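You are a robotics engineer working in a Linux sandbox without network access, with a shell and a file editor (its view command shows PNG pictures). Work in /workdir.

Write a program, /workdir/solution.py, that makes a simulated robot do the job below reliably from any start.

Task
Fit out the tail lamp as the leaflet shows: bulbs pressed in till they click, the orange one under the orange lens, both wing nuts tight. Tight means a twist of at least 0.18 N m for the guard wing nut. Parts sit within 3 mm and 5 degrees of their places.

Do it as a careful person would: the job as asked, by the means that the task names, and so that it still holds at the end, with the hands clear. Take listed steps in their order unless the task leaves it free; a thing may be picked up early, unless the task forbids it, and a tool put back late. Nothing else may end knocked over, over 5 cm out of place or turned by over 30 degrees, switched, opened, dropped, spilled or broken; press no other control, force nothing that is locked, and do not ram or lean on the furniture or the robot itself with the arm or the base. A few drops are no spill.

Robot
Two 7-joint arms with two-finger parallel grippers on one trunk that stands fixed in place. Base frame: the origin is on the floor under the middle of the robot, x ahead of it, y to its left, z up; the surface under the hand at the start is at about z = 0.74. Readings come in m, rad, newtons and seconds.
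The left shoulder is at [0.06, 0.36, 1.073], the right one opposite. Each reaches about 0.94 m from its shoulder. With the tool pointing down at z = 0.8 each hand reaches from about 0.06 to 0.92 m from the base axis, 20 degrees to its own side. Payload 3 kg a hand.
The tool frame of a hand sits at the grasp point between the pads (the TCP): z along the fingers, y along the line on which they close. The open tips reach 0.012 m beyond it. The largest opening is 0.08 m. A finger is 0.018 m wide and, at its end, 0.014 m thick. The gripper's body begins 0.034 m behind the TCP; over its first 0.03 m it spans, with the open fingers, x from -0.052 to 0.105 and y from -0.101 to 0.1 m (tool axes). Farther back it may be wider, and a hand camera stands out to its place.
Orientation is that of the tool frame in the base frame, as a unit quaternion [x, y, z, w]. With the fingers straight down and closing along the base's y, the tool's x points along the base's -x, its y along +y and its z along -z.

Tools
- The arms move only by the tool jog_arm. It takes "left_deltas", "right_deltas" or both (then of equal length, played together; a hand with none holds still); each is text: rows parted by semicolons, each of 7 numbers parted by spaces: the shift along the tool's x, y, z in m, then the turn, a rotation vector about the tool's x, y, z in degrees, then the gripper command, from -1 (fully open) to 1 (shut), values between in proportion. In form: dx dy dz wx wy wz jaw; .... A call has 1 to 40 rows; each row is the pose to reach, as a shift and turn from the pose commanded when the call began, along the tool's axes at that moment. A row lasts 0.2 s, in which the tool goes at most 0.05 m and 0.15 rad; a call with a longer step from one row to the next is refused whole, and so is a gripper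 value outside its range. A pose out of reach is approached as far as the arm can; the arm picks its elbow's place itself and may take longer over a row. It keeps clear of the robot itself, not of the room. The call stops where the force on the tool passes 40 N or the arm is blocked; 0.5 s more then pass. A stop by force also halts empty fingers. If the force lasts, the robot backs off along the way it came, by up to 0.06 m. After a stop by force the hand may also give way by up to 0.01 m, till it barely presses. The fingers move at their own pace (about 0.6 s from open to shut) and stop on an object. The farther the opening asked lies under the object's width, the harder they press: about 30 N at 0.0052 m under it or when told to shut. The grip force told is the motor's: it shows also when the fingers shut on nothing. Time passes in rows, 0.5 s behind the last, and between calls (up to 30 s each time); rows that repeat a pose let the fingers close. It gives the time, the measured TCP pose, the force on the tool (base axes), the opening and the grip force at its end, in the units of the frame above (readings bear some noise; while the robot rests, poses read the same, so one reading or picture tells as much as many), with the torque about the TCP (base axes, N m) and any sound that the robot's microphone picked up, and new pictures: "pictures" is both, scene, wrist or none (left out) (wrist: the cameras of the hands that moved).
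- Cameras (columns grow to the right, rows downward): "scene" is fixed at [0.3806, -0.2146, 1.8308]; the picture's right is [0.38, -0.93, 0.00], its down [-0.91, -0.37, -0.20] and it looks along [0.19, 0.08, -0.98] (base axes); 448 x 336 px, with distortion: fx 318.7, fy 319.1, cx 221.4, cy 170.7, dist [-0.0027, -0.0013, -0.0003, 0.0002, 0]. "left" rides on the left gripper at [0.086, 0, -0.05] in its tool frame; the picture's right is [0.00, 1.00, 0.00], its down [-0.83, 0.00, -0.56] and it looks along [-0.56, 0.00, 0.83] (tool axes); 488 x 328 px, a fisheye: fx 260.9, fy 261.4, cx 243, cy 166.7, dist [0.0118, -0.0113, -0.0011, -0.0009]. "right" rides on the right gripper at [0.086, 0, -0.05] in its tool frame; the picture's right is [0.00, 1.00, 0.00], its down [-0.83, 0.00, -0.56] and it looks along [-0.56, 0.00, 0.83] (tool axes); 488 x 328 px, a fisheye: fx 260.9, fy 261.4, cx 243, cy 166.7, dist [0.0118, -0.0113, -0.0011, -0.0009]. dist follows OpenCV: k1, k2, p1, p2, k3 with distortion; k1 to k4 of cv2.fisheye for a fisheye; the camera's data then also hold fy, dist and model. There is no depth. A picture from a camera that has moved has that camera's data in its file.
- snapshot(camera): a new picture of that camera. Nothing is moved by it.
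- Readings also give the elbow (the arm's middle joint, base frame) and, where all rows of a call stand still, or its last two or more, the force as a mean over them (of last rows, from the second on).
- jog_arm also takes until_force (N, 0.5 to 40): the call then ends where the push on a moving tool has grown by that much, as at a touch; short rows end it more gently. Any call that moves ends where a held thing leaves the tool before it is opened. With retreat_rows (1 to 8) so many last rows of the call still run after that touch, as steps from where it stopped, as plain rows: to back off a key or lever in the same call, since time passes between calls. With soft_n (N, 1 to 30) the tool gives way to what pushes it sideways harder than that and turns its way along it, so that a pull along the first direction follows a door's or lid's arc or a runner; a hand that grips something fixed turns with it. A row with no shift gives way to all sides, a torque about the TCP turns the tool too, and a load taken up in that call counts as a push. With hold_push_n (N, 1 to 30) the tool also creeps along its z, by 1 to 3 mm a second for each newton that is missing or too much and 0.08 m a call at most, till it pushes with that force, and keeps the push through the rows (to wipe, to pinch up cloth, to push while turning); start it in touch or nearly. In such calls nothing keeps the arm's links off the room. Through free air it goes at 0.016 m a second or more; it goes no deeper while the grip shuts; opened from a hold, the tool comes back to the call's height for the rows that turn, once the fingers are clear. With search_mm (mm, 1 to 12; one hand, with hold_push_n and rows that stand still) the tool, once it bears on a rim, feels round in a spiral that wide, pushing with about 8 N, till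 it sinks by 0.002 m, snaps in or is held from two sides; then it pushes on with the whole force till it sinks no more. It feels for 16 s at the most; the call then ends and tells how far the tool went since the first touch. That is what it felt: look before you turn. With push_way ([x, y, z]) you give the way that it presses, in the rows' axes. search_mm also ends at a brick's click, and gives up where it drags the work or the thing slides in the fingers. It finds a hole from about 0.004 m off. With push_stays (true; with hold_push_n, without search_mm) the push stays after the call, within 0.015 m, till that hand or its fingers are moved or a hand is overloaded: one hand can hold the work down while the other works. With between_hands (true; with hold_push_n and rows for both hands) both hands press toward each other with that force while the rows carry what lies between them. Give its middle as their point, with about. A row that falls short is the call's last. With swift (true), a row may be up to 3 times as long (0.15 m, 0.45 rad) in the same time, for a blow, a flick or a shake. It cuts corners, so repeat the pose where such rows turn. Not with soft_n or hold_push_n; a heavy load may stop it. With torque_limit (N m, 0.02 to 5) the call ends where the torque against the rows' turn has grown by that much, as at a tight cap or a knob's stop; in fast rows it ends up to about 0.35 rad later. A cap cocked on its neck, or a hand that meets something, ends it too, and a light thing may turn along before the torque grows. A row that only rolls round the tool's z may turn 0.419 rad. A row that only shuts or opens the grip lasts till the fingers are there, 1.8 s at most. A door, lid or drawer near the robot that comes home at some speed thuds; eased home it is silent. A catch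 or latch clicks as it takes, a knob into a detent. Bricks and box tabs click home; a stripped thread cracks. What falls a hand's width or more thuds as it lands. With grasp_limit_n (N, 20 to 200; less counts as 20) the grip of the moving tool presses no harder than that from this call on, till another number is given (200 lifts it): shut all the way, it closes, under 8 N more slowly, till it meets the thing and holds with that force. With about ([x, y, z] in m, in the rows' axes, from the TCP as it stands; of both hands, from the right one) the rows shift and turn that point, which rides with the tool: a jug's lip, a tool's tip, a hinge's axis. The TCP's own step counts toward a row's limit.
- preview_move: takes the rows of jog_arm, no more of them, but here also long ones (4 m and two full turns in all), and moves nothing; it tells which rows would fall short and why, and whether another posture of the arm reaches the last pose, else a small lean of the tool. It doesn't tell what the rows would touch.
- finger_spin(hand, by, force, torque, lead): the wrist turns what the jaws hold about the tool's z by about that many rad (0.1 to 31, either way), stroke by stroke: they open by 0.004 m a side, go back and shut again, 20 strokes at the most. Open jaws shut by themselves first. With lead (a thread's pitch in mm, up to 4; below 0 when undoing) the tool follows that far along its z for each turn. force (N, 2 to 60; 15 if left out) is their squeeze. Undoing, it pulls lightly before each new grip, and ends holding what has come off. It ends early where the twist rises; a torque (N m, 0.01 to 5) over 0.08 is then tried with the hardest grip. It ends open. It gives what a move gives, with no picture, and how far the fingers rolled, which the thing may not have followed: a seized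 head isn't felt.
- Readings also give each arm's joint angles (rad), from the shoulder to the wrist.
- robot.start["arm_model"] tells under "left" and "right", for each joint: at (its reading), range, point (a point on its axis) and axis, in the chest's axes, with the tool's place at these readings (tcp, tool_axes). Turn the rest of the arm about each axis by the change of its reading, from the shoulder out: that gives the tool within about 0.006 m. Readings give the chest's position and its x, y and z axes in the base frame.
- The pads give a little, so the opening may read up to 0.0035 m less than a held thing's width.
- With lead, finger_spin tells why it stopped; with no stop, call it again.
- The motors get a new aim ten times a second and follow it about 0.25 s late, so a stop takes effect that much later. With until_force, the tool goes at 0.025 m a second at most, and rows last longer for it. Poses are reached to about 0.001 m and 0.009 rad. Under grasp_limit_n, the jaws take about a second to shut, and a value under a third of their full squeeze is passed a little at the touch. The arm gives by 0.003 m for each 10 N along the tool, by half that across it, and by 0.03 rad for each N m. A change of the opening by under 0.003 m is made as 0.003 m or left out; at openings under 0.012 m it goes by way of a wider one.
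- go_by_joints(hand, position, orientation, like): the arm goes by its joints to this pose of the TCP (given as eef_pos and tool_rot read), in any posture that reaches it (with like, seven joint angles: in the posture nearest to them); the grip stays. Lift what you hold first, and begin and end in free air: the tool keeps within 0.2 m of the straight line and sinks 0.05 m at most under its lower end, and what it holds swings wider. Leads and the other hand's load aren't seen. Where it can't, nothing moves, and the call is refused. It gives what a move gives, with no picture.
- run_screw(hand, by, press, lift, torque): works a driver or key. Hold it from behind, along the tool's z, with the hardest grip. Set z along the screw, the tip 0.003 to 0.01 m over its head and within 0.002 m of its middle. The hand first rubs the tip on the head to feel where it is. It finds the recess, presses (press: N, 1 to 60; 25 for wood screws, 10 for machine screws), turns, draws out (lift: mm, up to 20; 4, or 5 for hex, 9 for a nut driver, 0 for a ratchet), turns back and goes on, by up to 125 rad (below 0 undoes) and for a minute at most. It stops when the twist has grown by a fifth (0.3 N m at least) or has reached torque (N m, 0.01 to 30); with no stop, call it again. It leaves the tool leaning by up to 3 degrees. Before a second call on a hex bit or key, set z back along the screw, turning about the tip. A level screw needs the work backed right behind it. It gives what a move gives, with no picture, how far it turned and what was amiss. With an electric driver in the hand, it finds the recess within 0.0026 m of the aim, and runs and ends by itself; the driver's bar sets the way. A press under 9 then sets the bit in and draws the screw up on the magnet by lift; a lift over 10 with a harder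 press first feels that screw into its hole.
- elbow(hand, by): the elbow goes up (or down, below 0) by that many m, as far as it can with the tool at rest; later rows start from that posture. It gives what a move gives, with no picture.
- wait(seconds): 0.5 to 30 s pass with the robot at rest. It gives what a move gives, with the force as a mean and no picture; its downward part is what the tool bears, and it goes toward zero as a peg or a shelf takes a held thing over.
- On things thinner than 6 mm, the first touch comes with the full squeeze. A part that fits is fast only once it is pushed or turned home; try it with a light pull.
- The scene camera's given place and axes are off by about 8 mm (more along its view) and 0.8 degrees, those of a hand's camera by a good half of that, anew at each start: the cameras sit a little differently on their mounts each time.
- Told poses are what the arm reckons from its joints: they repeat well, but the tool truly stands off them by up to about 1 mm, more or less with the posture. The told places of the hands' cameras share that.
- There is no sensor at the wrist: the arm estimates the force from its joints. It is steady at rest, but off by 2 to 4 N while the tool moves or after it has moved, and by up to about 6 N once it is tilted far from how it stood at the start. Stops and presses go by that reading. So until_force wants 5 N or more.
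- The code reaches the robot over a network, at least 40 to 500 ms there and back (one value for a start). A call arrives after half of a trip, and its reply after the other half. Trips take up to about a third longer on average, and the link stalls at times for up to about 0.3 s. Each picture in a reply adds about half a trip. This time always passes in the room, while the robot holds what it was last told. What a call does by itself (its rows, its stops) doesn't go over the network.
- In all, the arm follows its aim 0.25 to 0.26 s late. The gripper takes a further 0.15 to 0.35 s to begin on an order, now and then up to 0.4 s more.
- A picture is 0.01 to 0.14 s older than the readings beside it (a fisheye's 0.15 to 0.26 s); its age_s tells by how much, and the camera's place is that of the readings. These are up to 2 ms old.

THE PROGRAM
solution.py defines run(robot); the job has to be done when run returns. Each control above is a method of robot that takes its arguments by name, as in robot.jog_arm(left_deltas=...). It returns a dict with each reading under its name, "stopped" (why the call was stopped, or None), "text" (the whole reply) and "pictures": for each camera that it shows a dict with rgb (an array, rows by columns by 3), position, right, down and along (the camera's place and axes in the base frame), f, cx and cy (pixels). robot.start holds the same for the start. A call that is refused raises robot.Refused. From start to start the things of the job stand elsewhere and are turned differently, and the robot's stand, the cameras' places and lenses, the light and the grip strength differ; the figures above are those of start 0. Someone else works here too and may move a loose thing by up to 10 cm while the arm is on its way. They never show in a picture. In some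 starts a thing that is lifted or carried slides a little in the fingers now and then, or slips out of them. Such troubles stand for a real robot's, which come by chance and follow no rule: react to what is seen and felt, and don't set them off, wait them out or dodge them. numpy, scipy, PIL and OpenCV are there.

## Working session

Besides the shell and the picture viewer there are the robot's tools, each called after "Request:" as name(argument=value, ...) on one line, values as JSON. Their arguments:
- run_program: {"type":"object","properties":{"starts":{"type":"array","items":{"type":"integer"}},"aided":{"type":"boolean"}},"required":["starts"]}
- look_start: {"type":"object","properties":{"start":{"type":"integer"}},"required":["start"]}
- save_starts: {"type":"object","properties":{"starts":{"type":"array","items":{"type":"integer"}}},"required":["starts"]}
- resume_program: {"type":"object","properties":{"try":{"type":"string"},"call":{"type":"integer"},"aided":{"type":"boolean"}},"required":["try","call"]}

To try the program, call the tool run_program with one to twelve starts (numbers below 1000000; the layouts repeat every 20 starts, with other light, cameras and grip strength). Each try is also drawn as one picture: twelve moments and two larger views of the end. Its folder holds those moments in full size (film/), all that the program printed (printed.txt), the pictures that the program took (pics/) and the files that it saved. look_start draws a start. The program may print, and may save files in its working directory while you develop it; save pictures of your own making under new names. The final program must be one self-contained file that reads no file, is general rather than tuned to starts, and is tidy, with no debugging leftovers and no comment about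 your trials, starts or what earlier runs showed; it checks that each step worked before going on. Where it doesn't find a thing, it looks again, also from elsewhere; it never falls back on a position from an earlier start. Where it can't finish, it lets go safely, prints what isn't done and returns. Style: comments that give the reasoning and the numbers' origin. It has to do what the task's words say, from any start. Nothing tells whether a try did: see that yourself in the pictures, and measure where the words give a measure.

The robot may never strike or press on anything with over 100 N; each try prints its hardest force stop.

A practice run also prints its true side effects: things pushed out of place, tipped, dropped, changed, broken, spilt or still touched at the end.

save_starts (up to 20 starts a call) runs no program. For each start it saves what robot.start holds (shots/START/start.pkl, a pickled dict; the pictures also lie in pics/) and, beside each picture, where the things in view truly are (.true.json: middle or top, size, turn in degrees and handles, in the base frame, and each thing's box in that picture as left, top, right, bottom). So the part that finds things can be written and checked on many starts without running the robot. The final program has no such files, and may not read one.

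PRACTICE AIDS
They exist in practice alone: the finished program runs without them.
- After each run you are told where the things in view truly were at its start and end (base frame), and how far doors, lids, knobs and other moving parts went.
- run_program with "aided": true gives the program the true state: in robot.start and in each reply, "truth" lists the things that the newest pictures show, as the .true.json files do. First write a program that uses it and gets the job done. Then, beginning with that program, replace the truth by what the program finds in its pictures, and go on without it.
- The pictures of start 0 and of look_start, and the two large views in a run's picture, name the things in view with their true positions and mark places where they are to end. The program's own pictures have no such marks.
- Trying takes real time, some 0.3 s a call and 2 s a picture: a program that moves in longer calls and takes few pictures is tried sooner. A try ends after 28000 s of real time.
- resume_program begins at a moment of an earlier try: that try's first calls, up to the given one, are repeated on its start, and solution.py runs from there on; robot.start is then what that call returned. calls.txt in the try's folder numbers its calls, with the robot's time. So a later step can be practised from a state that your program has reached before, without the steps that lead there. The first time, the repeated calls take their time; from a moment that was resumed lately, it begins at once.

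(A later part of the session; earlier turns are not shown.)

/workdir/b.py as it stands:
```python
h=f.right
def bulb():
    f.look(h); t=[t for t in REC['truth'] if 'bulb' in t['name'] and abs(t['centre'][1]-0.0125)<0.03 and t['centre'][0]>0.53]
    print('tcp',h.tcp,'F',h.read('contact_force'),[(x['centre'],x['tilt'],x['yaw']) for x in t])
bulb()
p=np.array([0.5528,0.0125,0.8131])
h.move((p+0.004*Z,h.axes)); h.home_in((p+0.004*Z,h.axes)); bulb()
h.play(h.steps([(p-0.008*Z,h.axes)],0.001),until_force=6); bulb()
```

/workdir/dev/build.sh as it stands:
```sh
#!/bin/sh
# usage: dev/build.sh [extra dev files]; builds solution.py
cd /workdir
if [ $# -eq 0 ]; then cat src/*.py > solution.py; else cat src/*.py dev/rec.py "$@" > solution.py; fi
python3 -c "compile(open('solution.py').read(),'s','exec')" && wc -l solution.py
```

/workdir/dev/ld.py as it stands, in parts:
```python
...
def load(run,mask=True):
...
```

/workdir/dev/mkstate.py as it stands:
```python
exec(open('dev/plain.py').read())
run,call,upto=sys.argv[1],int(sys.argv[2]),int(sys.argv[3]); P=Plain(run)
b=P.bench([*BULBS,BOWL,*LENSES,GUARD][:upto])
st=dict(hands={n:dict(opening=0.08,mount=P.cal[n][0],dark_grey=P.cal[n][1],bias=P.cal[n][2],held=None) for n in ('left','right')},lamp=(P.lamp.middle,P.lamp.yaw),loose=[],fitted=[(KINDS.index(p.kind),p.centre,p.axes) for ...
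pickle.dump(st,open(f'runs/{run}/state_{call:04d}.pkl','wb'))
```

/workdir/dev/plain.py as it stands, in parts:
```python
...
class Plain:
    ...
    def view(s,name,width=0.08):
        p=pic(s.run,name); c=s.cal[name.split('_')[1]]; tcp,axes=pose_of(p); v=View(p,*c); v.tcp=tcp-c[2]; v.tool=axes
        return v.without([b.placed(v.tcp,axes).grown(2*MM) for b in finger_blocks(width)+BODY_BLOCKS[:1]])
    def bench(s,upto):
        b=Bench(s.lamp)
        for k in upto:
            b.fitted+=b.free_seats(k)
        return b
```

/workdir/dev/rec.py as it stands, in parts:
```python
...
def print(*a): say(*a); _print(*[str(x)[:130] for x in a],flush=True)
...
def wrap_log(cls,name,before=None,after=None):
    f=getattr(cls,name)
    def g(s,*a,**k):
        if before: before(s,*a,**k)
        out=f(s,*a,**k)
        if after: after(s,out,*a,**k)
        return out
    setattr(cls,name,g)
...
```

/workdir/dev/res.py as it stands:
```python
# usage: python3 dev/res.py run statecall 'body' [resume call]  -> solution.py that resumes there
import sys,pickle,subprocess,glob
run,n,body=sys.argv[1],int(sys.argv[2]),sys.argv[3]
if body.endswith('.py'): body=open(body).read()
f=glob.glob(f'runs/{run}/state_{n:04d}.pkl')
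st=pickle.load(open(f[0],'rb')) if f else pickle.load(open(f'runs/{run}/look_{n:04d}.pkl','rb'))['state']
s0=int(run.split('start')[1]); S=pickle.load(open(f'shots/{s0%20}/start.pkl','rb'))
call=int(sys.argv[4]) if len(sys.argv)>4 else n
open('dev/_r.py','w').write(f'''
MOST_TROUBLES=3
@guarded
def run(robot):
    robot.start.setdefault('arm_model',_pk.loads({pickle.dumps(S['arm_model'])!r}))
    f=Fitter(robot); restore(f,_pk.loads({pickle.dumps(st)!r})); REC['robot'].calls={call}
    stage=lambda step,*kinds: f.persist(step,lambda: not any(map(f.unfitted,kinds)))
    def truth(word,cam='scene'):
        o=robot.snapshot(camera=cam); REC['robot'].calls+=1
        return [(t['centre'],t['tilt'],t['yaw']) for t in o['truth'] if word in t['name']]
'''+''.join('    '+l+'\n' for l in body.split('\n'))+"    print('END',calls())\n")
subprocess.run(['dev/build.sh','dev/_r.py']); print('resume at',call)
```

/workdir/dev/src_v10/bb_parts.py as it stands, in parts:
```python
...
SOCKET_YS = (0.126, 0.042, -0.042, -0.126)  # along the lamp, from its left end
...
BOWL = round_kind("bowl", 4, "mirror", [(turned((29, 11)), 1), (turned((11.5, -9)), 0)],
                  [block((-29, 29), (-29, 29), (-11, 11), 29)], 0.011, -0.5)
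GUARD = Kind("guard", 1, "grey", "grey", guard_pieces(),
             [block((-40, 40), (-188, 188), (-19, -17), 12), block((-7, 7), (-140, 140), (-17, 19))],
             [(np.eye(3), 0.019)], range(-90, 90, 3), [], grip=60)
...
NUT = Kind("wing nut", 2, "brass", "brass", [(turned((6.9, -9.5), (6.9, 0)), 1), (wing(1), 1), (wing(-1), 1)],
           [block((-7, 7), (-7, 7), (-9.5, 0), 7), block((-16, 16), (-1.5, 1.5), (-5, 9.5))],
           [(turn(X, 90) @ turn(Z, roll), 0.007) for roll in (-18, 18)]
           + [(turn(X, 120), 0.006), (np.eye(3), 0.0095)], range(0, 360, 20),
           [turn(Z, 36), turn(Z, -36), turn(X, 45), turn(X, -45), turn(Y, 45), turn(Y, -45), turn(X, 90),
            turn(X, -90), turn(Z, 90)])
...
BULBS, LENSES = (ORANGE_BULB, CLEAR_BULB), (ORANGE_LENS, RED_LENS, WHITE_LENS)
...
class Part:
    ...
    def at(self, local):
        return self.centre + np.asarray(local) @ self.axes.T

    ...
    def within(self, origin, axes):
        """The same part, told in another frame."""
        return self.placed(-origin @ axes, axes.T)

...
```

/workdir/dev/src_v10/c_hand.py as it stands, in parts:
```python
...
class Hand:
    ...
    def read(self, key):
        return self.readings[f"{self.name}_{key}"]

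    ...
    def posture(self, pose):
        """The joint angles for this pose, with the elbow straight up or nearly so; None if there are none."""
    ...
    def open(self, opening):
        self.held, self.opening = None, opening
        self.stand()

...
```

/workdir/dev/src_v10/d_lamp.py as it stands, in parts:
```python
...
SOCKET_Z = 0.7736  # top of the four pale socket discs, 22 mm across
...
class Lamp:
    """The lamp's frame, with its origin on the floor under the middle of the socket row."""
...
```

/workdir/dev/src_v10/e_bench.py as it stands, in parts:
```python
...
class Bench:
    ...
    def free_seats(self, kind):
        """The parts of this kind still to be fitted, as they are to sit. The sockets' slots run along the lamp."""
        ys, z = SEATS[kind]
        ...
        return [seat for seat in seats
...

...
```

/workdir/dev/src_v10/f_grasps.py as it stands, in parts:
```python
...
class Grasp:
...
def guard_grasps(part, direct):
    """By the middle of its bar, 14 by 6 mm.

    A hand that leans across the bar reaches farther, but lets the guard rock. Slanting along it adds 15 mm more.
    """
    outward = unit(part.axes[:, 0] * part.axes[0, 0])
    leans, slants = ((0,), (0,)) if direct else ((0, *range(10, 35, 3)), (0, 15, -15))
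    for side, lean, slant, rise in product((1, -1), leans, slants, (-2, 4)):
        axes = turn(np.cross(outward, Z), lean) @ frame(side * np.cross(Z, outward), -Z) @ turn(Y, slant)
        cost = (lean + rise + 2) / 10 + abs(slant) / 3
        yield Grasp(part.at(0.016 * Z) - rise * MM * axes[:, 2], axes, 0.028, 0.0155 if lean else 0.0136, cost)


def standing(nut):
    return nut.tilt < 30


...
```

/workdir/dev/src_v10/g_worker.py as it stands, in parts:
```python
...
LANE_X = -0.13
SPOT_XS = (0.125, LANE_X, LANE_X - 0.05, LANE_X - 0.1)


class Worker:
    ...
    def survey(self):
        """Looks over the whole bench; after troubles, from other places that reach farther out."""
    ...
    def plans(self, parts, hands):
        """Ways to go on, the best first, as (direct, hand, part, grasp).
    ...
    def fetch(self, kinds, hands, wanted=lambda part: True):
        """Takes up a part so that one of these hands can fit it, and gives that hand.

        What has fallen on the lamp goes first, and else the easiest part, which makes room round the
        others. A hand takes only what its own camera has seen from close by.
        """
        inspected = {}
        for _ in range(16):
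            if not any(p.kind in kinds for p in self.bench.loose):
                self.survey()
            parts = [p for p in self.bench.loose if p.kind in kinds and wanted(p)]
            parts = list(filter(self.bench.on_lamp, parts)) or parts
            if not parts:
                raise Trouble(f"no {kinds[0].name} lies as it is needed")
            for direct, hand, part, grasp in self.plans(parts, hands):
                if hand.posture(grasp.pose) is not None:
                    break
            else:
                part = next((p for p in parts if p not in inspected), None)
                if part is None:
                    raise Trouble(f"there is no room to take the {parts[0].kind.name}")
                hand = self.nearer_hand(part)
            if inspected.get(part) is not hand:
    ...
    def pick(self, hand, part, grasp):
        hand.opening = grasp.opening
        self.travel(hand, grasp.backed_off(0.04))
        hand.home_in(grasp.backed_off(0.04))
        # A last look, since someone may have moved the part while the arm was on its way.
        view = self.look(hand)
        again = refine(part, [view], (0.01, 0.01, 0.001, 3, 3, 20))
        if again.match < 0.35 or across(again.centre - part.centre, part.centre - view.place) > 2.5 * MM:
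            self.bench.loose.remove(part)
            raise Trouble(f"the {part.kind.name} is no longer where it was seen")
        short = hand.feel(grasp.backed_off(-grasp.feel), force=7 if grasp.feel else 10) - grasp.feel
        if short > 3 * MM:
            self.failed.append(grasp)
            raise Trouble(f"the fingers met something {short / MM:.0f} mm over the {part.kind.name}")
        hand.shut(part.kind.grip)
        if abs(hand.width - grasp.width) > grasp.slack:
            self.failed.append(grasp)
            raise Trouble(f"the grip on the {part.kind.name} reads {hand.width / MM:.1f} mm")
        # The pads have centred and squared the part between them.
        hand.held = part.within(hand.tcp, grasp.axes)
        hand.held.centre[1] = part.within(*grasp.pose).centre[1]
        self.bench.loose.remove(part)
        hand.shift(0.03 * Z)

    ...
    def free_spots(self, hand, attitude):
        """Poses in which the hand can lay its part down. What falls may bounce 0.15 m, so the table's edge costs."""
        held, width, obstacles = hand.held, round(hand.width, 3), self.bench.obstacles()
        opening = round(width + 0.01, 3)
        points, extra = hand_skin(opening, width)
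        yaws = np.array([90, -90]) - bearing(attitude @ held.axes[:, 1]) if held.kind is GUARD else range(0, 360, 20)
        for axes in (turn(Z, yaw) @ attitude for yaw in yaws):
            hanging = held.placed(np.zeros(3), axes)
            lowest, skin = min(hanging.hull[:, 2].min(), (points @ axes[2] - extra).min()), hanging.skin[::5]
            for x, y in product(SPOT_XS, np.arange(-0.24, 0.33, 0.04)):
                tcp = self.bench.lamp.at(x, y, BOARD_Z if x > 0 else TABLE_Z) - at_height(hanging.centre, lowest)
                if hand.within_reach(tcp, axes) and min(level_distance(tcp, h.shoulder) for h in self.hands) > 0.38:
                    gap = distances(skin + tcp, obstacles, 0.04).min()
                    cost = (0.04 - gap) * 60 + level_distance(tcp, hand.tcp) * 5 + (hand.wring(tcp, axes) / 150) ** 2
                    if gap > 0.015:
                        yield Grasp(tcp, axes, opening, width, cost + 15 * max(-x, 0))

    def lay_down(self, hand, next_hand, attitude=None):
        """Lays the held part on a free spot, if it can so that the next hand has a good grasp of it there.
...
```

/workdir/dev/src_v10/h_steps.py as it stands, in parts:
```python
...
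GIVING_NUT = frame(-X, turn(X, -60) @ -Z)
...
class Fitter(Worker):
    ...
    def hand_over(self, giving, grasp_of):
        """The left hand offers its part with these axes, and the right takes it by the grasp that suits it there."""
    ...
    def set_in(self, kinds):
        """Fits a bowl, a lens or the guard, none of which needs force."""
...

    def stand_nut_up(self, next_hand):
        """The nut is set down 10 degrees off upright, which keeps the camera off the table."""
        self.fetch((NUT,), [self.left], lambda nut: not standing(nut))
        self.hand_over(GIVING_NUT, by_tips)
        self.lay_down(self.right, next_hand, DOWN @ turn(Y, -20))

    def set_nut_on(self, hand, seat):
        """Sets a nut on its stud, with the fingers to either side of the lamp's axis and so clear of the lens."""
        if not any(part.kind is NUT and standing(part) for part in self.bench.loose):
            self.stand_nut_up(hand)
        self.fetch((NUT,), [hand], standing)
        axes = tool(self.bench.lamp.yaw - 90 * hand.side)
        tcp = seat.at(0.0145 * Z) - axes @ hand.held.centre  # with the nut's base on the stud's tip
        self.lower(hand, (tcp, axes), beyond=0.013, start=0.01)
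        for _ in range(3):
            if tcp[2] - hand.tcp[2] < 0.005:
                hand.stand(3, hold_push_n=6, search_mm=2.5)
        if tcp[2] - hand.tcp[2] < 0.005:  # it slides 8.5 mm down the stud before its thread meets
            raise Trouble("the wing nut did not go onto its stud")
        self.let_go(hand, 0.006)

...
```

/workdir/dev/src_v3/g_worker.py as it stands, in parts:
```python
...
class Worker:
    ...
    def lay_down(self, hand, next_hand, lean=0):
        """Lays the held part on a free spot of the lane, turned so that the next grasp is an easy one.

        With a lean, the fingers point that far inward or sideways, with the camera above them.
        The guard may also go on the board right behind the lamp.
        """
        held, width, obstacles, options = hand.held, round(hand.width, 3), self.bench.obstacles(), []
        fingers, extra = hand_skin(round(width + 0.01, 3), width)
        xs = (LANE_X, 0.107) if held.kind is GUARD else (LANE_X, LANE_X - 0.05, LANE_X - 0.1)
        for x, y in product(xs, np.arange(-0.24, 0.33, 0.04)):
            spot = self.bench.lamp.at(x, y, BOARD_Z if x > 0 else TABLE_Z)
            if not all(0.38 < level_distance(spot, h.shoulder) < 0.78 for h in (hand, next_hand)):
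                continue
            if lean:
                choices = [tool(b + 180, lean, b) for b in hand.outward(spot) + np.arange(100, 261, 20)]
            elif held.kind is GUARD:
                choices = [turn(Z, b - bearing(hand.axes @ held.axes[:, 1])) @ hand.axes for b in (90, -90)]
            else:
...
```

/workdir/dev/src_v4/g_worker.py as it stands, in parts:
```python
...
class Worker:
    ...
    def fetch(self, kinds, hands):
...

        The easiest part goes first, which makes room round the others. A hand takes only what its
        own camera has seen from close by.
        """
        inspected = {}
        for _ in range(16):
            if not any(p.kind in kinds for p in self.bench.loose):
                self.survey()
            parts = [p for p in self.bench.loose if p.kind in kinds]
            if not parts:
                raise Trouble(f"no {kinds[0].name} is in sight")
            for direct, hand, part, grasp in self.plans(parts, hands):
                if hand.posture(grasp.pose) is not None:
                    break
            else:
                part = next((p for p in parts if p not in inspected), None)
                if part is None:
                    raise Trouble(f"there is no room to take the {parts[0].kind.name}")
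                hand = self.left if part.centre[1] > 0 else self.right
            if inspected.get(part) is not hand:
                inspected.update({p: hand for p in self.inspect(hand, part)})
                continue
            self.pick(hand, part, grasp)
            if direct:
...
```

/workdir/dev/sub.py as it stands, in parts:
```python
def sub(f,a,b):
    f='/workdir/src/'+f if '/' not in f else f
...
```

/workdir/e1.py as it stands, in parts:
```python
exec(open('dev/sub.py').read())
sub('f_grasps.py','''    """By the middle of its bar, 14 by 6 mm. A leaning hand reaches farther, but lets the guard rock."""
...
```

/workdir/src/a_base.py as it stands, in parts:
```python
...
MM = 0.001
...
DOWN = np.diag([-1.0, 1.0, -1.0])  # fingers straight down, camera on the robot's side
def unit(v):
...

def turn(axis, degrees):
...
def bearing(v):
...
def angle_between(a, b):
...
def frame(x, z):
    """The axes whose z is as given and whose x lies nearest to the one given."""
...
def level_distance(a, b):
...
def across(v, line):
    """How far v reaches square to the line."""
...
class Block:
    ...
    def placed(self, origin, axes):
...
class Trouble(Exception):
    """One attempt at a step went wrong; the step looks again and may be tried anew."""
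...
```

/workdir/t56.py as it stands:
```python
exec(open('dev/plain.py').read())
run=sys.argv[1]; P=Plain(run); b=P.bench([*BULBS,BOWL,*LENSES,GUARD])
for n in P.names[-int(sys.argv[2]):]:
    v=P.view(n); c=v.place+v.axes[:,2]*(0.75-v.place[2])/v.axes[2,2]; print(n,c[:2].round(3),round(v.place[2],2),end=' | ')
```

View /workdir/v/m.png

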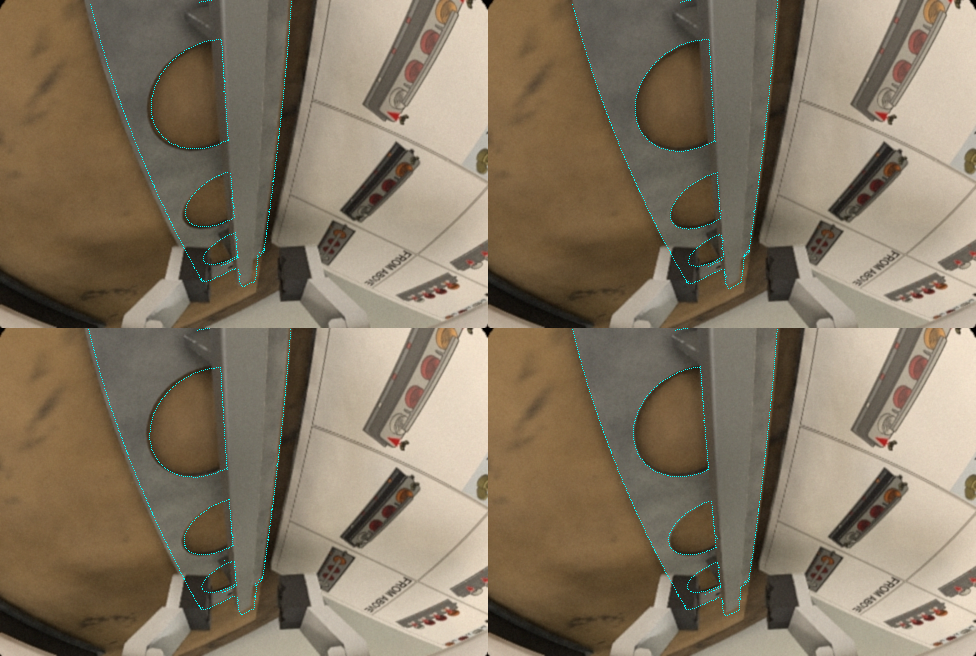

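```bash
cd /workdir; cat > /tmp/e.py <<'E'
exec(open('dev/sub.py').read())
sub('src/f_grasps.py','''    A hand that leans across the bar reaches farther, but lets the guard rock. Slanting along it adds 15 mm more.
    """
    outward = unit(part.axes[:, 0] * part.axes[0, 0])
    leans, slants = ((0,), (0,)) if direct else ((0, *range(10, 35, 3)), (0, 15, -15))
    for side, lean, slant, rise in product((1, -1), leans, slants, (-2, 4)):
        axes = turn(np.cross(outward, Z), lean) @ frame(side * np.cross(Z, outward), -Z) @ turn(Y, slant)
        cost = (lean + rise + 2) / 10 + abs(slant) / 3
        yield Grasp(part.at(0.016 * Z) - rise * MM * axes[:, 2], axes, 0.028, 0.0155 if lean else 0.0136, cost)
''','''    A far guard is reached by leaning across the bar, which lets it rock, or off the middle, over a hole.
    """
    outward = unit(part.axes[:, 0] * part.axes[0, 0])
    leans, alongs = ((0,), (0,)) if direct else ((0, *range(10, 35, 3)), (0, *SOCKET_YS))
    for side, lean, along, rise in product((1, -1), leans, alongs, (-2, 4)):
        axes = turn(np.cross(outward, Z), lean) @ frame(side * np.cross(Z, outward), -Z)
        cost = (lean + rise + 2) / 10 + abs(along) / 0.02
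        yield Grasp(part.at([0, along, 0.016]) - rise * MM * axes[:, 2], axes, 0.028, 0.0155 if lean else 0.0136, cost)
''')
sub('src/g_worker.py','''        if again.match < 0.35 or across(again.centre - part.centre, part.centre - view.place) > 2.5 * MM:
''','''        play = 4 * MM if part.kind is GUARD else 2.5 * MM
        if again.match < 0.35 or across(again.centre - part.centre, part.centre - view.place) > play:
''')
sub('src/g_worker.py','''SPOT_XS = (0.125, LANE_X, LANE_X - 0.05, LANE_X - 0.1)
''','''SPOT_XS = (0.125, LANE_X, LANE_X - 0.05, LANE_X - 0.1)
GUARD_ROW_X = 0.215  # where the guard is laid out, and can go back to if need be
''')
sub('src/g_worker.py','''        yaws = np.array([90, -90]) - bearing(attitude @ held.axes[:, 1]) if held.kind is GUARD else range(0, 360, 20)
''','''        yaws, xs = range(0, 360, 20), SPOT_XS
        if held.kind is GUARD:
            yaws, xs = np.array([90, -90]) - bearing(attitude @ held.axes[:, 1]), (*SPOT_XS, GUARD_ROW_X)
''')
sub('src/g_worker.py','for x, y in product(SPOT_XS, np','for x, y in product(xs, np')
sub('src/g_worker.py','''        """Takes up a part so that one of these hands can fit it, and gives that hand.
''','''        """Takes up a part so that one of these hands can fit it, and gives that hand; None if no part is as wanted.
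''')
sub('src/g_worker.py','''            parts = [p for p in self.bench.loose if p.kind in kinds and wanted(p)]
            parts = list(filter(self.bench.on_lamp, parts)) or parts
            if not parts:
                raise Trouble(f"no {kinds[0].name} lies as it is needed")
''','''            parts = [p for p in self.bench.loose if p.kind in kinds]
            if not parts:
                raise Trouble(f"no {' or '.join(kind.name for kind in kinds)} is to be seen")
            parts = list(filter(wanted, parts))
            parts = list(filter(self.bench.on_lamp, parts)) or parts
            if not parts:
                return None
''')
sub('src/h_steps.py','''    def stand_nut_up(self, next_hand):
        """The nut is set down 10 degrees off upright, which keeps the camera off the table."""
        self.fetch((NUT,), [self.left], lambda nut: not standing(nut))
        self.hand_over(GIVING_NUT, by_tips)
        self.lay_down(self.right, next_hand, DOWN @ turn(Y, -20))
''','''    def fetch_nut(self, hand):
        """A nut that lies is stood up first. It is let go 10 degrees off upright, to keep the camera off the table."""
        for _ in range(5):
            if self.fetch((NUT,), [hand], standing):
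                return
            if self.fetch((NUT,), [self.left], lambda nut: not standing(nut)):
                self.hand_over(GIVING_NUT, by_tips)
                self.lay_down(self.right, hand, DOWN @ turn(Y, -20))
        raise Trouble("the wing nut could not be stood up")
''')
sub('src/h_steps.py','''        if not any(part.kind is NUT and standing(part) for part in self.bench.loose):
            self.stand_nut_up(hand)
        self.fetch((NUT,), [hand], standing)
''','''        self.fetch_nut(hand)
''')
E
python3 /tmp/e.py; cat > t60.py <<'E'
exec(open('dev/plain.py').read())
S=pickle.load(open('shots/13/start.pkl','rb'))
class R: start=S; Refused=Exception
w=Fitter(R)
class Done(Exception): pass
def lower(s,h,pose,**k): raise Done(pose)
Worker.lower=lower
for hx,hy,dx,dy,yaw in ((0.653,0.02,0.217,0,0),(0.653,0.02,0.222,0,0),(0.653,-0.03,0.217,0,0),(0.653,-0.03,0.225,0,0),(0.653,-0.08,0.217,0,0),(0.603,0.02,0.217,0,0),(0.603,-0.03,0.217,0,0),(0.603,-0.13,0.217,0,0),(0.653,0.02,0.235,0.03,0),(0.653,0.02,0.2,-0.05,8),(0.653,0.02,0.19,0.05,-8)):
    b=Bench(Lamp(np.array([hx,hy,SOCKET_Z]),0))
    for k in (*BULBS,BOWL,*LENSES): b.fitted+=b.free_seats(k)
    w.bench=b; w.left.midline=w.right.midline=hy
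    nuts=[Part(NUT,np.array([hx+x,hy+y,0.759]),turn(X,90)) for x,y in ((0.19,0.35),(0.23,0.29))]
    g=Part(GUARD,np.array([hx+dx,hy+dy,0.771]),turn(Z,yaw)); out=[]
    for it in range(4):
        b.loose=[g]+nuts
        pl=next(((d,h,gr) for d,h,p,gr in w.plans([g],w.hands) if h.posture(gr.pose) is not None),None)
        if not pl: out.append('NONE'); break
        d,h,gr=pl
        if d: out.append('direct '+h.name); break
        h.held=g.within(*gr.pose); h.readings[h.name+'_gripper_width']=gr.width; h.readings[h.name+'_eef_pos']=gr.tcp+0.03*Z; h.readings[h.name+'_tool_rot']=Rotation.from_matrix(gr.axes).as_quat(); b.loose=nuts
        seat=b.seat(GUARD)
        try: w.lay_down(h,min(w.hands,key=lambda h:level_distance(h.shoulder,seat.centre)))
        except Done as e:
            off=abs(g.within(*gr.pose).centre[0]); g=h.held.placed(*e.args[0]); out.append('%s lean %.0f off %.0f -> %s'%(h.name,angle_between(gr.axes[:,2],-Z),off*1e3,(g.centre-[hx,hy,0])[:2].round(2)))
        except Trouble as e: out.append('NOSPOT'); break
        finally: h.held=None
    print((hx,hy,dx,dy,yaw),out)
E
python3 t60.py
```

```text
(0.653, 0.02, 0.217, 0, 0) ['left lean 34 off 0 -> [-0.18 -0.12]', 'direct right']
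(0.653, 0.02, 0.222, 0, 0) ['left lean 31 off 42 -> [-0.18 -0.12]', 'direct right']
(0.653, -0.03, 0.217, 0, 0) ['right lean 31 off 0 -> [ 0.12 -0.24]', 'direct right']
(0.653, -0.03, 0.225, 0, 0) ['right lean 28 off 42 -> [ 0.12 -0.2 ]', 'direct right']
(0.653, -0.08, 0.217, 0, 0) ['right lean 25 off 0 -> [ 0.12 -0.24]', 'direct right']
(0.603, 0.02, 0.217, 0, 0) ['left lean 13 off 0 -> [-0.18  0.  ]', 'direct right']
(0.603, -0.03, 0.217, 0, 0) ['right lean 13 off 0 -> [ 0.12 -0.24]', 'direct right']
(0.603, -0.13, 0.217, 0, 0) ['direct right']
(0.653, 0.02, 0.235, 0.03, 0) ['left lean 31 off 42 -> [-0.18 -0.12]', 'direct right']
(0.653, 0.02, 0.2, -0.05, 8) ['right lean 25 off 0 -> [-0.18  0.  ]', 'direct right']
(0.653, 0.02, 0.19, 0.05, -8) ['left lean 13 off 0 -> [-0.13  0.24]', 'direct left']
```

```bash
cd /workdir; python3 dev/mkstate.py 046_start53 473 6; cat > dev/b_guard.py <<'E'
global guard_grasps
gg=guard_grasps
guard_grasps=lambda p,d: (g for g in gg(p,d) if d or abs(abs((g.tcp-p.centre)@p.axes[:,1])-OFF)<0.01)
for h in f.hands: h.opening=h.width
wrap_log(Worker,'lay_down',before=lambda s,h,*a: say('TRUE',truth('lamp guard',h.name),h.read('contact_force')),after=lambda s,o,h,*a: say('TRUE',truth('lamp guard',h.name)))
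f.survey(); stage(lambda: f.set_in((GUARD,)),GUARD)
E
sed 's/OFF/0.126/' dev/b_guard.py > /tmp/b.py; echo "stage(f.fit_nut,NUT); f.stand_down()" >> /tmp/b.py; python3 dev/res.py 046_start53 473 /tmp/b.py
```

```text
1935 solution.py
resume at 473
```

Request:
resume_program(try="046_start53", call=473, aided=true)

```text
start 53: the program ran to its end; ended at 1539 s after 375 calls; force stops 0; side effects: none; picture: runs/047_start53/film.png
truly, at the start (base frame, m): lamp guard middle [0.87, 0.02, 0.771], turned -90.0 degrees; reflector bowl middle [0.7, -0.234, 0.763], turned -134.0 degrees; orange lens middle [0.765, -0.03, 0.767], turned -90.0 degrees; reflector bowl middle [0.598, -0.342, 0.763], turned 111.0 degrees; red lens middle [0.765, 0.17, 0.767], turned -90.0 degrees; reflector bowl middle [0.829, -0.263, 0.763], turned -171.0 degrees; red lens middle [0.765, -0.13, 0.767], turned -90.0 degrees; reflector bowl middle [0.768, -0.359, 0.763], turned 75.0 degrees; white lens middle [0.765, 0.07, 0.767], turned -90.0 degrees; orange bulb middle [0.566, 0.127, 0.75], turned -103.0 degrees; clear bulb middle [0.499, 0.232, 0.75], turned 35.0 degrees; clear bulb middle [0.56, 0.385, 0.75], turned -66.0 degrees; clear bulb middle [0.685, 0.407, 0.762], turned -151.0 degrees; guard wing nut middle [0.846, 0.371, 0.759], turned -47.0 degrees; guard wing nut middle [0.882, 0.314, 0.759], turned -146.0 degrees; tail lamp housing middle [0.649, 0.025, 0.782], turned -90.0 degrees
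truly, at the end (base frame, m): lamp guard middle [0.652, 0.02, 0.814], turned -90.0 degrees; orange lens middle [0.653, 0.146, 0.801], turned -114.0 degrees; red lens middle [0.652, 0.062, 0.801], turned -86.0 degrees; red lens middle [0.653, -0.022, 0.801], turned -85.0 degrees; white lens middle [0.653, -0.105, 0.801], turned -99.0 degrees; guard wing nut middle [0.653, -0.156, 0.807], turned 88.0 degrees; guard wing nut middle [0.652, 0.196, 0.807], turned 63.0 degrees
END 848
```

```bash
cd /workdir; grep -v "roll \|shut\|elbow" runs/047_start53/log.txt | cut -c1-190
```

```text
[  840   24] survey missing [] call 490
[  840   24] == set_in guard call 490
[  846   29]   inspect left ['guard at [0.8703 0.0206 0.771 ] tilt 0 m0.74 | err [0.3 0.6 0. ] true tilt 0 yaw -90.0']
[  846   29]   pick left guard call 494 tcp [0.8712 0.1466 0.7851] lean 16 open 28 w 16 cost 11.9 feel 0
[  859   52] TRUE [([0.876, 0.021, 0.795], 16, -90.0)] [-1.0, -0.2, -3.4]
[  859   52]   lay_down left guard lean False call 501
[  871   69]     lowered left over 9.4 xy err [ 0.3 -0.3] at [0.473  0.1069 0.7746]
[  874   73] TRUE [([0.48, -0.02, 0.759], 0, -89.0)]
[  882   79]   inspect right ['guard at [ 0.4794 -0.0185  0.759 ] tilt 0 m0.77 | err [-0.6  1.5 -0. ] true tilt 0 yaw -89.0']
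[  882   79]   pick right guard call 515 tcp [ 0.4794 -0.0185  0.773 ] lean 0 open 28 w 14 cost 0.0 feel 0
[  904  100]     hold moved [0. 0. 0.] 0.0 deg guard at [0.6523 0.0207 0.8543] tilt 0 m0.77 | err [0.3 1.7 0.3] true tilt 0 yaw -90.0
[  910  114]     lowered right over 15.7 xy err [-0.2  0.1] at [0.6526 0.0204 0.8274]
[  914  158]     push {'hold_push_n': 6, 'search_mm': 3} tcp [0.6531 0.0219 0.8273] F [1.1, -0.8, -1.5] w 0.014
[  917  173] == set_nut_on  call 537
[  930  183]   pick left wing nut call 543 tcp [0.8799 0.3124 0.7677] lean 18 open 28 w 17 cost 0.8 feel 3
[  947  262]   hand_over call 549
[  975  297] TRUE [([0.653, 0.021, 0.814], 0, -90.0)] [2.7, 1.3, 2.8]
[  975  297]   lay_down right wing nut lean 20 call 564
[  991  315]     lowered right over -0.8 xy err [0.2 0.2] at [ 0.4722 -0.0202  0.7591]
[  994  318] TRUE [([0.653, 0.021, 0.814], 0, -90.0)]
[ 1007  327]   pick left wing nut call 581 tcp [ 0.4709 -0.0212  0.7535] lean 0 open 23 w 14 cost 0.4 feel 0
[ 1030  357]     lowered left over -8.0 xy err [0.7 0. ] at [0.6529 0.1978 0.8255]
[ 1041  371] == turn_nut_down  call 598
[ 1245 1701] == set_nut_on  call 699
[ 1252 1708]   pick left wing nut call 703 tcp [0.845  0.3731 0.7668] lean 9 open 28 w 17 cost 0.0 feel 3
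[ 1264 1734]   hand_over call 709
[ 1287 1764] TRUE [([0.653, 0.02, 0.816], 1, -90.0)] [2.0, 0.6, 3.0]
[ 1287 1764]   lay_down right wing nut lean 20 call 720
[ 1303 1781]     lowered right over -0.2 xy err [ 0.3 -0.1] at [ 0.7769 -0.1808  0.7711]
[ 1306 1786] TRUE [([0.653, 0.02, 0.816], 1, -90.0)]
[ 1314 1793]   pick right wing nut call 736 tcp [ 0.7776 -0.182   0.7655] lean 0 open 23 w 14 cost 0.0 feel 0
[ 1335 1828]     lowered right over -7.9 xy err [0.2 0.2] at [ 0.6522 -0.156   0.8261]
[ 1345 1842] == turn_nut_down  call 753
[ 1539 2918] END 848
```

```bash
cd /workdir; dev/build.sh; awk 'length>120' solution.py | wc -l; grep -n "stand_nut_up\|slant" solution.py; grep -n -i "start [0-9]\|trial\|earlier run\|debug\|pickle\|open(\"" solution.py; diff -r src dev/src_v10 | grep -c '^[<>]'; rm -rf dev/src_v11; cp -r src dev/src_v11; grep -n "stop" runs/046_start54/calls.txt | head -5; head -3 runs/046_start54/calls.txt
```

```text
1820 solution.py
0
503:    """Both fingers in the tool frame; each slants outward from its pad up to the body."""
49
1 1.9 s go_by_joints
2 4.0 s go_by_joints
3 4.0 s snapshot
```

```bash
cd /workdir; sed -n 1,40p t12.py | cut -c1-200; ls runs | tail -4
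```

```text
exec(open('dev/ld.py').read())
START=pickle.load(open(sorted(glob.glob('shots/*/start.pkl'))[0],'rb'))
class Mock:
    Refused=KeyError
    def __init__(s): s.start=START; s.r=dict(START); s.n=0; s.grip=0.02
    def setpose(s,n,p,R,j=None):
        h=getattr(s.w,n); s.r[n+'_eef_pos']=list(p); s.r[n+'_tool_rot']=Rotation.from_matrix(R).as_quat()
        if j is None:
            j=h.posture((np.array(p),R))
            if j is None: print('   !! unreachable',n,p,angle_between(R[:,2],-Z)); j=s.r[n+'_joint angles']
        s.r[n+'_joint angles']=j
        if abs(j[4])>1.9 or j[5]<-0.1 or abs(j[2])>0.1: print('   ! posture',n,np.degrees(j).round(),np.array(p))
    def jog_arm(s,**k):
        s.n+=1
        for n in ('left','right'):
            if n+'_deltas' in k:
                h=getattr(s.w,n); row=np.array(k[n+'_deltas'].split(';')[-1].split(),float)
                s.setpose(n,h.tcp+h.axes@row[:3],h.axes@Rotation.from_rotvec(row[3:6],degrees=True).as_matrix())
                s.r[n+'_gripper_width']=(1-row[6])*0.04 if row[6]<0.999 else (s.grip if h.width>s.grip+0.001 and not h.held else h.width)
        return dict(s.r)
    def go_by_joints(s,hand,position,orientation,like):
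        s.n+=1; s.setpose(hand,position,Rotation.from_quat(orientation).as_matrix(),np.array(like)); return dict(s.r)
class F(Fitter):
    def look(s,h): return type('V',(),dict(place=h.tcp+h.axes@CAMERA_AT))
    def survey(s):
        for hand in s.hands:
            for x,y,pitch in SURVEY_LOOKS[hand.name]: s.look_at(hand,s.bench.lamp.at(x,y,BOARD_Z),0.28,0,pitch)
    def inspect(s,hand,part):
        s.close_views(hand,part)
        if part.kind is NUT and 3<part.tilt<30:
            part.axes=frame(part.axes[:,0],Z); part.centre[2]=s.bench.surface(part.centre)+0.0095
        elif part.kind is NUT and part.tilt>30 and part.hull[:,2].min()-s.bench.surface(part.centre)>0.0005: part.centre[2]-=part.hull[:,2].min()-s.bench.surface(part.centre)
        return [p for p in s.bench.loose if level_distance(p.centre,part.centre)<0.06]
    def pick(s,hand,part,g):
        hand.robot.grip=g.width; s.log+=' '+part.kind.name[:5]+'/'+hand.name[0]+'%.0f,%.0f'%(g.width*1000,angle_between(g.axes[:,2],-Z))
        super().pick(hand,part,g)
    def lay_down(s,h,n,a=None):
        t=time.time(); super().lay_down(h,n,a); p=s.bench.loose[-1]; s.log+='>(%.2f,%.2f t%.0f %.1fs)'%(*(p.centre-s.bench.lamp.middle)[:2],p.tilt,time.time()-t)
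    def hand_over(s,giving,f):
        s.right.robot.grip=0.031 if f is by_tips else 0.019; super().hand_over(giving,f)
046_start56
046_start57
046_start58
047_start53
```

Request:
run_program(starts=[59,60,61,62,63,64])

```text
start 59: the program ran to its end; ended at 1319 s after 785 calls; force stops 0; side effects: none; picture: runs/048_start59/film.png
truly, at the start (base frame, m): lamp guard middle [0.77, -0.13, 0.771], turned -90.0 degrees; reflector bowl middle [0.46, -0.462, 0.751], turned -69.0 degrees; orange lens middle [0.665, -0.18, 0.767], turned -90.0 degrees; reflector bowl middle [0.545, -0.468, 0.763], turned -90.0 degrees; red lens middle [0.672, 0.051, 0.767], turned 3.0 degrees; reflector bowl middle [0.635, -0.38, 0.763], turned -90.0 degrees; red lens middle [0.657, -0.296, 0.767], turned 90.0 degrees; reflector bowl middle [0.634, -0.495, 0.763], turned -73.0 degrees; white lens middle [0.665, -0.08, 0.767], turned -90.0 degrees; orange bulb middle [0.57, 0.113, 0.762], turned -176.0 degrees; clear bulb middle [0.454, 0.19, 0.75], turned 54.0 degrees; clear bulb middle [0.591, 0.263, 0.762], turned 121.0 degrees; clear bulb middle [0.453, 0.06, 0.75], turned 9.0 degrees; guard wing nut middle [0.735, 0.135, 0.759], turned -2.0 degrees; guard wing nut middle [0.659, 0.257, 0.759], turned 40.0 degrees; tail lamp housing middle [0.549, -0.124, 0.782], turned -90.0 degrees
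truly, at the end (base frame, m): lamp guard middle [0.553, -0.13, 0.814], turned -90.0 degrees; orange lens middle [0.553, -0.003, 0.801], turned -120.0 degrees; red lens middle [0.553, -0.087, 0.801], turned 5.0 degrees; red lens middle [0.553, -0.171, 0.801], turned 98.0 degrees; white lens middle [0.554, -0.255, 0.801], turned -99.0 degrees; guard wing nut middle [0.553, 0.047, 0.807], turned -127.0 degrees; guard wing nut middle [0.553, -0.305, 0.807], turned 90.0 degrees
The lamp is fitted out.

start 60: the program ran to its end; ended at 1618 s after 928 calls; force stops 1, the hardest at 58 N; side effects: none; picture: runs/048_start60/film.png
truly, at the start (base frame, m): lamp guard middle [0.82, -0.03, 0.771], turned -90.0 degrees; reflector bowl middle [0.64, -0.378, 0.763], turned 157.0 degrees; orange lens middle [0.703, -0.076, 0.767], turned -7.0 degrees; reflector bowl middle [0.543, -0.421, 0.761], turned -39.0 degrees; red lens middle [0.703, 0.155, 0.767], turned 168.0 degrees; reflector bowl middle [0.759, -0.262, 0.763], turned 90.0 degrees; red lens middle [0.715, -0.18, 0.767], turned -90.0 degrees; reflector bowl middle [0.764, -0.407, 0.763], turned 115.0 degrees; white lens middle [0.715, 0.02, 0.767], turned -90.0 degrees; orange bulb middle [0.624, 0.402, 0.75], turned 88.0 degrees; clear bulb middle [0.496, 0.086, 0.75], turned -85.0 degrees; clear bulb middle [0.557, 0.239, 0.762], turned -154.0 degrees; clear bulb middle [0.519, 0.232, 0.75], turned 114.0 degrees; guard wing nut middle [0.686, 0.269, 0.759], turned 113.0 degrees; guard wing nut middle [0.732, 0.249, 0.759], turned 8.0 degrees; tail lamp housing middle [0.599, -0.024, 0.782], turned -90.0 degrees
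truly, at the end (base frame, m): lamp guard middle [0.602, -0.03, 0.814], turned -90.0 degrees; orange lens middle [0.603, 0.095, 0.801], turned -50.0 degrees; red lens middle [0.602, -0.072, 0.801], turned 158.0 degrees; red lens middle [0.603, 0.011, 0.801], turned -88.0 degrees; white lens middle [0.602, -0.157, 0.801], turned -89.0 degrees; guard wing nut middle [0.602, 0.145, 0.807], turned -118.0 degrees; guard wing nut middle [0.602, -0.207, 0.807], turned 90.0 degrees
Trouble: the grip on the wing nut reads 15.6 mm.
The lamp is fitted out.

start 61: the program ran to its end; ended at 1330 s after 829 calls; force stops 0; side effects: none; picture: runs/048_start61/film.png
truly, at the start (base frame, m): lamp guard middle [0.82, -0.08, 0.771], turned -90.0 degrees; reflector bowl middle [0.525, -0.333, 0.758], turned -89.0 degrees; orange lens middle [0.715, -0.13, 0.767], turned -90.0 degrees; reflector bowl middle [0.642, -0.485, 0.762], turned 27.0 degrees; red lens middle [0.734, 0.056, 0.767], turned 180.0 degrees; reflector bowl middle [0.667, -0.349, 0.763], turned -4.0 degrees; red lens middle [0.715, -0.23, 0.767], turned -90.0 degrees; reflector bowl middle [0.81, -0.333, 0.763], turned 92.0 degrees; white lens middle [0.715, -0.03, 0.767], turned -90.0 degrees; orange bulb middle [0.64, 0.258, 0.762], turned -99.0 degrees; clear bulb middle [0.497, 0.256, 0.75], turned -5.0 degrees; clear bulb middle [0.491, 0.144, 0.75], turned 15.0 degrees; clear bulb middle [0.561, 0.211, 0.762], turned 102.0 degrees; guard wing nut middle [0.701, 0.201, 0.759], turned 14.0 degrees; guard wing nut middle [0.812, 0.195, 0.759], turned -90.0 degrees; tail lamp housing middle [0.599, -0.074, 0.782], turned -90.0 degrees
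truly, at the end (base frame, m): lamp guard middle [0.602, -0.08, 0.814], turned -90.0 degrees; orange lens middle [0.602, 0.046, 0.801], turned -74.0 degrees; red lens middle [0.602, -0.122, 0.801], turned 170.0 degrees; red lens middle [0.602, -0.037, 0.801], turned -87.0 degrees; white lens middle [0.602, -0.205, 0.801], turned -67.0 degrees; guard wing nut middle [0.602, 0.097, 0.807], turned -118.0 degrees; guard wing nut middle [0.602, -0.255, 0.807], turned 84.0 degrees
Trouble: the bowl slipped out of the right hand.
The lamp is fitted out.

start 62: the program ran to its end; ended at 1587 s after 797 calls; force stops 0; side effects: none; picture: runs/048_start62/film.png
truly, at the start (base frame, m): lamp guard middle [0.77, 0.02, 0.771], turned -90.0 degrees; reflector bowl middle [0.477, -0.295, 0.758], turned -82.0 degrees; orange lens middle [0.665, -0.03, 0.767], turned -90.0 degrees; reflector bowl middle [0.558, -0.388, 0.761], turned 36.0 degrees; red lens middle [0.672, 0.198, 0.767], turned -6.0 degrees; reflector bowl middle [0.666, -0.258, 0.763], turned 179.0 degrees; red lens middle [0.677, -0.132, 0.767], turned -90.0 degrees; reflector bowl middle [0.715, -0.37, 0.763], turned 41.0 degrees; white lens middle [0.665, 0.07, 0.767], turned -90.0 degrees; orange bulb middle [0.462, 0.359, 0.75], turned 98.0 degrees; clear bulb middle [0.583, 0.368, 0.762], turned -66.0 degrees; clear bulb middle [0.474, 0.167, 0.75], turned 151.0 degrees; clear bulb middle [0.441, 0.295, 0.75], turned -99.0 degrees; guard wing nut middle [0.654, 0.41, 0.759], turned -30.0 degrees; guard wing nut middle [0.716, 0.374, 0.759], turned 171.0 degrees; tail lamp housing middle [0.549, 0.026, 0.782], turned -90.0 degrees
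truly, at the end (base frame, m): lamp guard middle [0.552, 0.021, 0.814], turned -90.0 degrees; orange lens middle [0.552, 0.147, 0.801], turned -105.0 degrees; red lens middle [0.553, 0.063, 0.801], turned -6.0 degrees; red lens middle [0.552, -0.021, 0.801], turned -85.0 degrees; white lens middle [0.553, -0.105, 0.801], turned -96.0 degrees; guard wing nut middle [0.553, -0.155, 0.807], turned 92.0 degrees; guard wing nut middle [0.552, 0.197, 0.807], turned -116.0 degrees
The lamp is fitted out.

start 63: the program ran to its end; ended at 1358 s after 777 calls; force stops 0; side effects: none; picture: runs/048_start63/film.png
truly, at the start (base frame, m): lamp guard middle [0.77, -0.03, 0.771], turned -90.0 degrees; reflector bowl middle [0.545, -0.28, 0.763], turned -90.0 degrees; orange lens middle [0.665, -0.08, 0.767], turned -90.0 degrees; reflector bowl middle [0.514, -0.362, 0.763], turned 28.0 degrees; red lens middle [0.658, 0.142, 0.767], turned -19.0 degrees; reflector bowl middle [0.668, -0.263, 0.763], turned -159.0 degrees; red lens middle [0.665, -0.18, 0.767], turned -90.0 degrees; reflector bowl middle [0.725, -0.354, 0.763], turned -141.0 degrees; white lens middle [0.665, 0.02, 0.767], turned -90.0 degrees; orange bulb middle [0.466, 0.219, 0.75], turned -162.0 degrees; clear bulb middle [0.449, 0.075, 0.75], turned -50.0 degrees; clear bulb middle [0.587, 0.337, 0.762], turned -95.0 degrees; clear bulb middle [0.46, 0.312, 0.75], turned 148.0 degrees; guard wing nut middle [0.644, 0.355, 0.759], turned 163.0 degrees; guard wing nut middle [0.707, 0.284, 0.759], turned 44.0 degrees; tail lamp housing middle [0.549, -0.024, 0.782], turned -90.0 degrees
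truly, at the end (base frame, m): lamp guard middle [0.552, -0.031, 0.814], turned -90.0 degrees; orange lens middle [0.553, 0.096, 0.801], turned -105.0 degrees; red lens middle [0.552, -0.072, 0.801], turned -12.0 degrees; red lens middle [0.552, 0.012, 0.801], turned -90.0 degrees; white lens middle [0.551, -0.156, 0.801], turned -90.0 degrees; guard wing nut middle [0.552, -0.206, 0.807], turned 90.0 degrees; guard wing nut middle [0.553, 0.146, 0.807], turned -122.0 degrees; folded red t-shirt middle [0.573, 0.743, 0.769], turned -89.0 degrees
The lamp is fitted out.

start 64: the program ran to its end; ended at 1588 s after 772 calls; force stops 0; side effects: none; picture: runs/048_start64/film.png
truly, at the start (base frame, m): lamp guard middle [0.77, -0.08, 0.771], turned -90.0 degrees; reflector bowl middle [0.462, -0.345, 0.751], turned -36.0 degrees; orange lens middle [0.646, -0.127, 0.767], turned 90.0 degrees; reflector bowl middle [0.584, -0.335, 0.763], turned 155.0 degrees; red lens middle [0.664, 0.099, 0.767], turned 71.0 degrees; reflector bowl middle [0.754, -0.379, 0.763], turned -44.0 degrees; red lens middle [0.665, -0.23, 0.767], turned -90.0 degrees; reflector bowl middle [0.637, -0.466, 0.763], turned 18.0 degrees; white lens middle [0.665, -0.03, 0.767], turned -90.0 degrees; orange bulb middle [0.597, 0.282, 0.762], turned -140.0 degrees; clear bulb middle [0.45, 0.072, 0.75], turned -49.0 degrees; clear bulb middle [0.459, -0.092, 0.75], turned -130.0 degrees; clear bulb middle [0.445, 0.032, 0.75], turned -82.0 degrees; guard wing nut middle [0.727, 0.309, 0.759], turned 103.0 degrees; guard wing nut middle [0.758, 0.18, 0.759], turned 174.0 degrees; tail lamp housing middle [0.549, -0.074, 0.782], turned -90.0 degrees
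truly, at the end (base frame, m): lamp guard middle [0.552, -0.079, 0.814], turned -90.0 degrees; orange lens middle [0.552, 0.046, 0.801], turned 45.0 degrees; red lens middle [0.552, -0.122, 0.801], turned 71.0 degrees; red lens middle [0.552, -0.037, 0.801], turned -86.0 degrees; white lens middle [0.553, -0.206, 0.801], turned -105.0 degrees; guard wing nut middle [0.552, -0.255, 0.807], turned 89.0 degrees; guard wing nut middle [0.552, 0.097, 0.807], turned -127.0 degrees; folded red t-shirt middle [0.574, 0.693, 0.769], turned -89.0 degrees
The lamp is fitted out.
```

```bash
cd /workdir; cmp solution.py runs/048_start60/solution.py && echo same; ls runs/048_start60 runs/048_start60/film; grep -v "jog_arm$\|go_by_joints$\|snapshot$" runs/048_start60/calls.txt | head; cat runs/048_start60/printed.txt; python3 t56.py 048_start60 48
```

```text
same
runs/048_start60:
calls.txt
film
film.png
pics
printed.txt
solution.py

runs/048_start60/film:
00_0s.png
01_50s.png
02_102s.png
03_166s.png
04_258s.png
05_405s.png
06_561s.png
07_728s.png
08_896s.png
09_1108s.png
10_1364s.png
11_1618s.png
Trouble: the grip on the wing nut reads 15.6 mm.
The lamp is fitted out.
541_right [ 0.832 -0.106] 0.93 | 544_right [ 0.826 -0.034] 0.87 | 555_right [ 0.741 -0.179] 0.94 | 557_right [ 0.745 -0.35 ] 0.94 | 560_right [ 0.731 -0.276] 0.87 | 568_right [ 0.599 -0.007] 0.91 | 576_right [ 0.599 -0.008] 0.91 | 580_left [0.695 0.271] 0.89 | 582_left [0.69  0.259] 0.89 | 586_left [0.725 0.246] 0.86 | 602_left [0.729 0.119] 0.89 | 604_left [0.736 0.131] 0.89 | 610_left [0.724 0.143] 0.83 | 618_left [0.607 0.305] 1.03 | 620_left [0.747 0.33 ] 1.0 | 622_left [0.527 0.043] 1.03 | 624_left [0.757 0.03 ] 0.99 | 628_right [ 0.748 -0.064] 0.98 | 630_right [ 0.72  -0.426] 0.99 | 632_right [ 0.57  -0.426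] 1.02 | 635_left [0.731 0.13 ] 0.89 | 637_left [0.719 0.123] 0.89 | 639_left [0.685 0.258] 0.89 | 641_left [0.694 0.268] 0.89 | 647_left [0.677 0.276] 0.86 | 660_left [0.736 0.249] 0.89 | 662_left [0.726 0.24 ] 0.89 | 665_left [0.724 0.258] 0.87 | 696_left [ 0.424 -0.035] 0.88 | 698_left [ 0.418 -0.033] 0.88 | 701_left [ 0.44  -0.028] 0.85 | 714_left [0.599 0.104] 0.94 | 716_left [0.644 0.143] 0.93 | 824_left [0.599 0.104] 0.93 | 826_left [0.645 0.142] 0.93 | 828_left [0.731 0.131] 0.89 | 830_left [0.72  0.122] 0.89 | 833_left [0.723 0.14 ] 0.86 | 843_left [0.726 0.12 ] 0.89 | 845_left [0.737 0.127] 0.89 | 851_left [0.739 0.145] 0.85 | 877_right [ 0.728 -0.224] 0.88 | 879_right [ 0.732 -0.231] 0.88 | 882_right [ 0.708 -0.225] 0.85 | 895_right [ 0.629 -0.183] 0.93 | 897_right [ 0.626 -0.233] 0.93 | 991_right [ 0.628 -0.184] 0.93 | 993_right [ 0.625 -0.233] 0.93 | 
```

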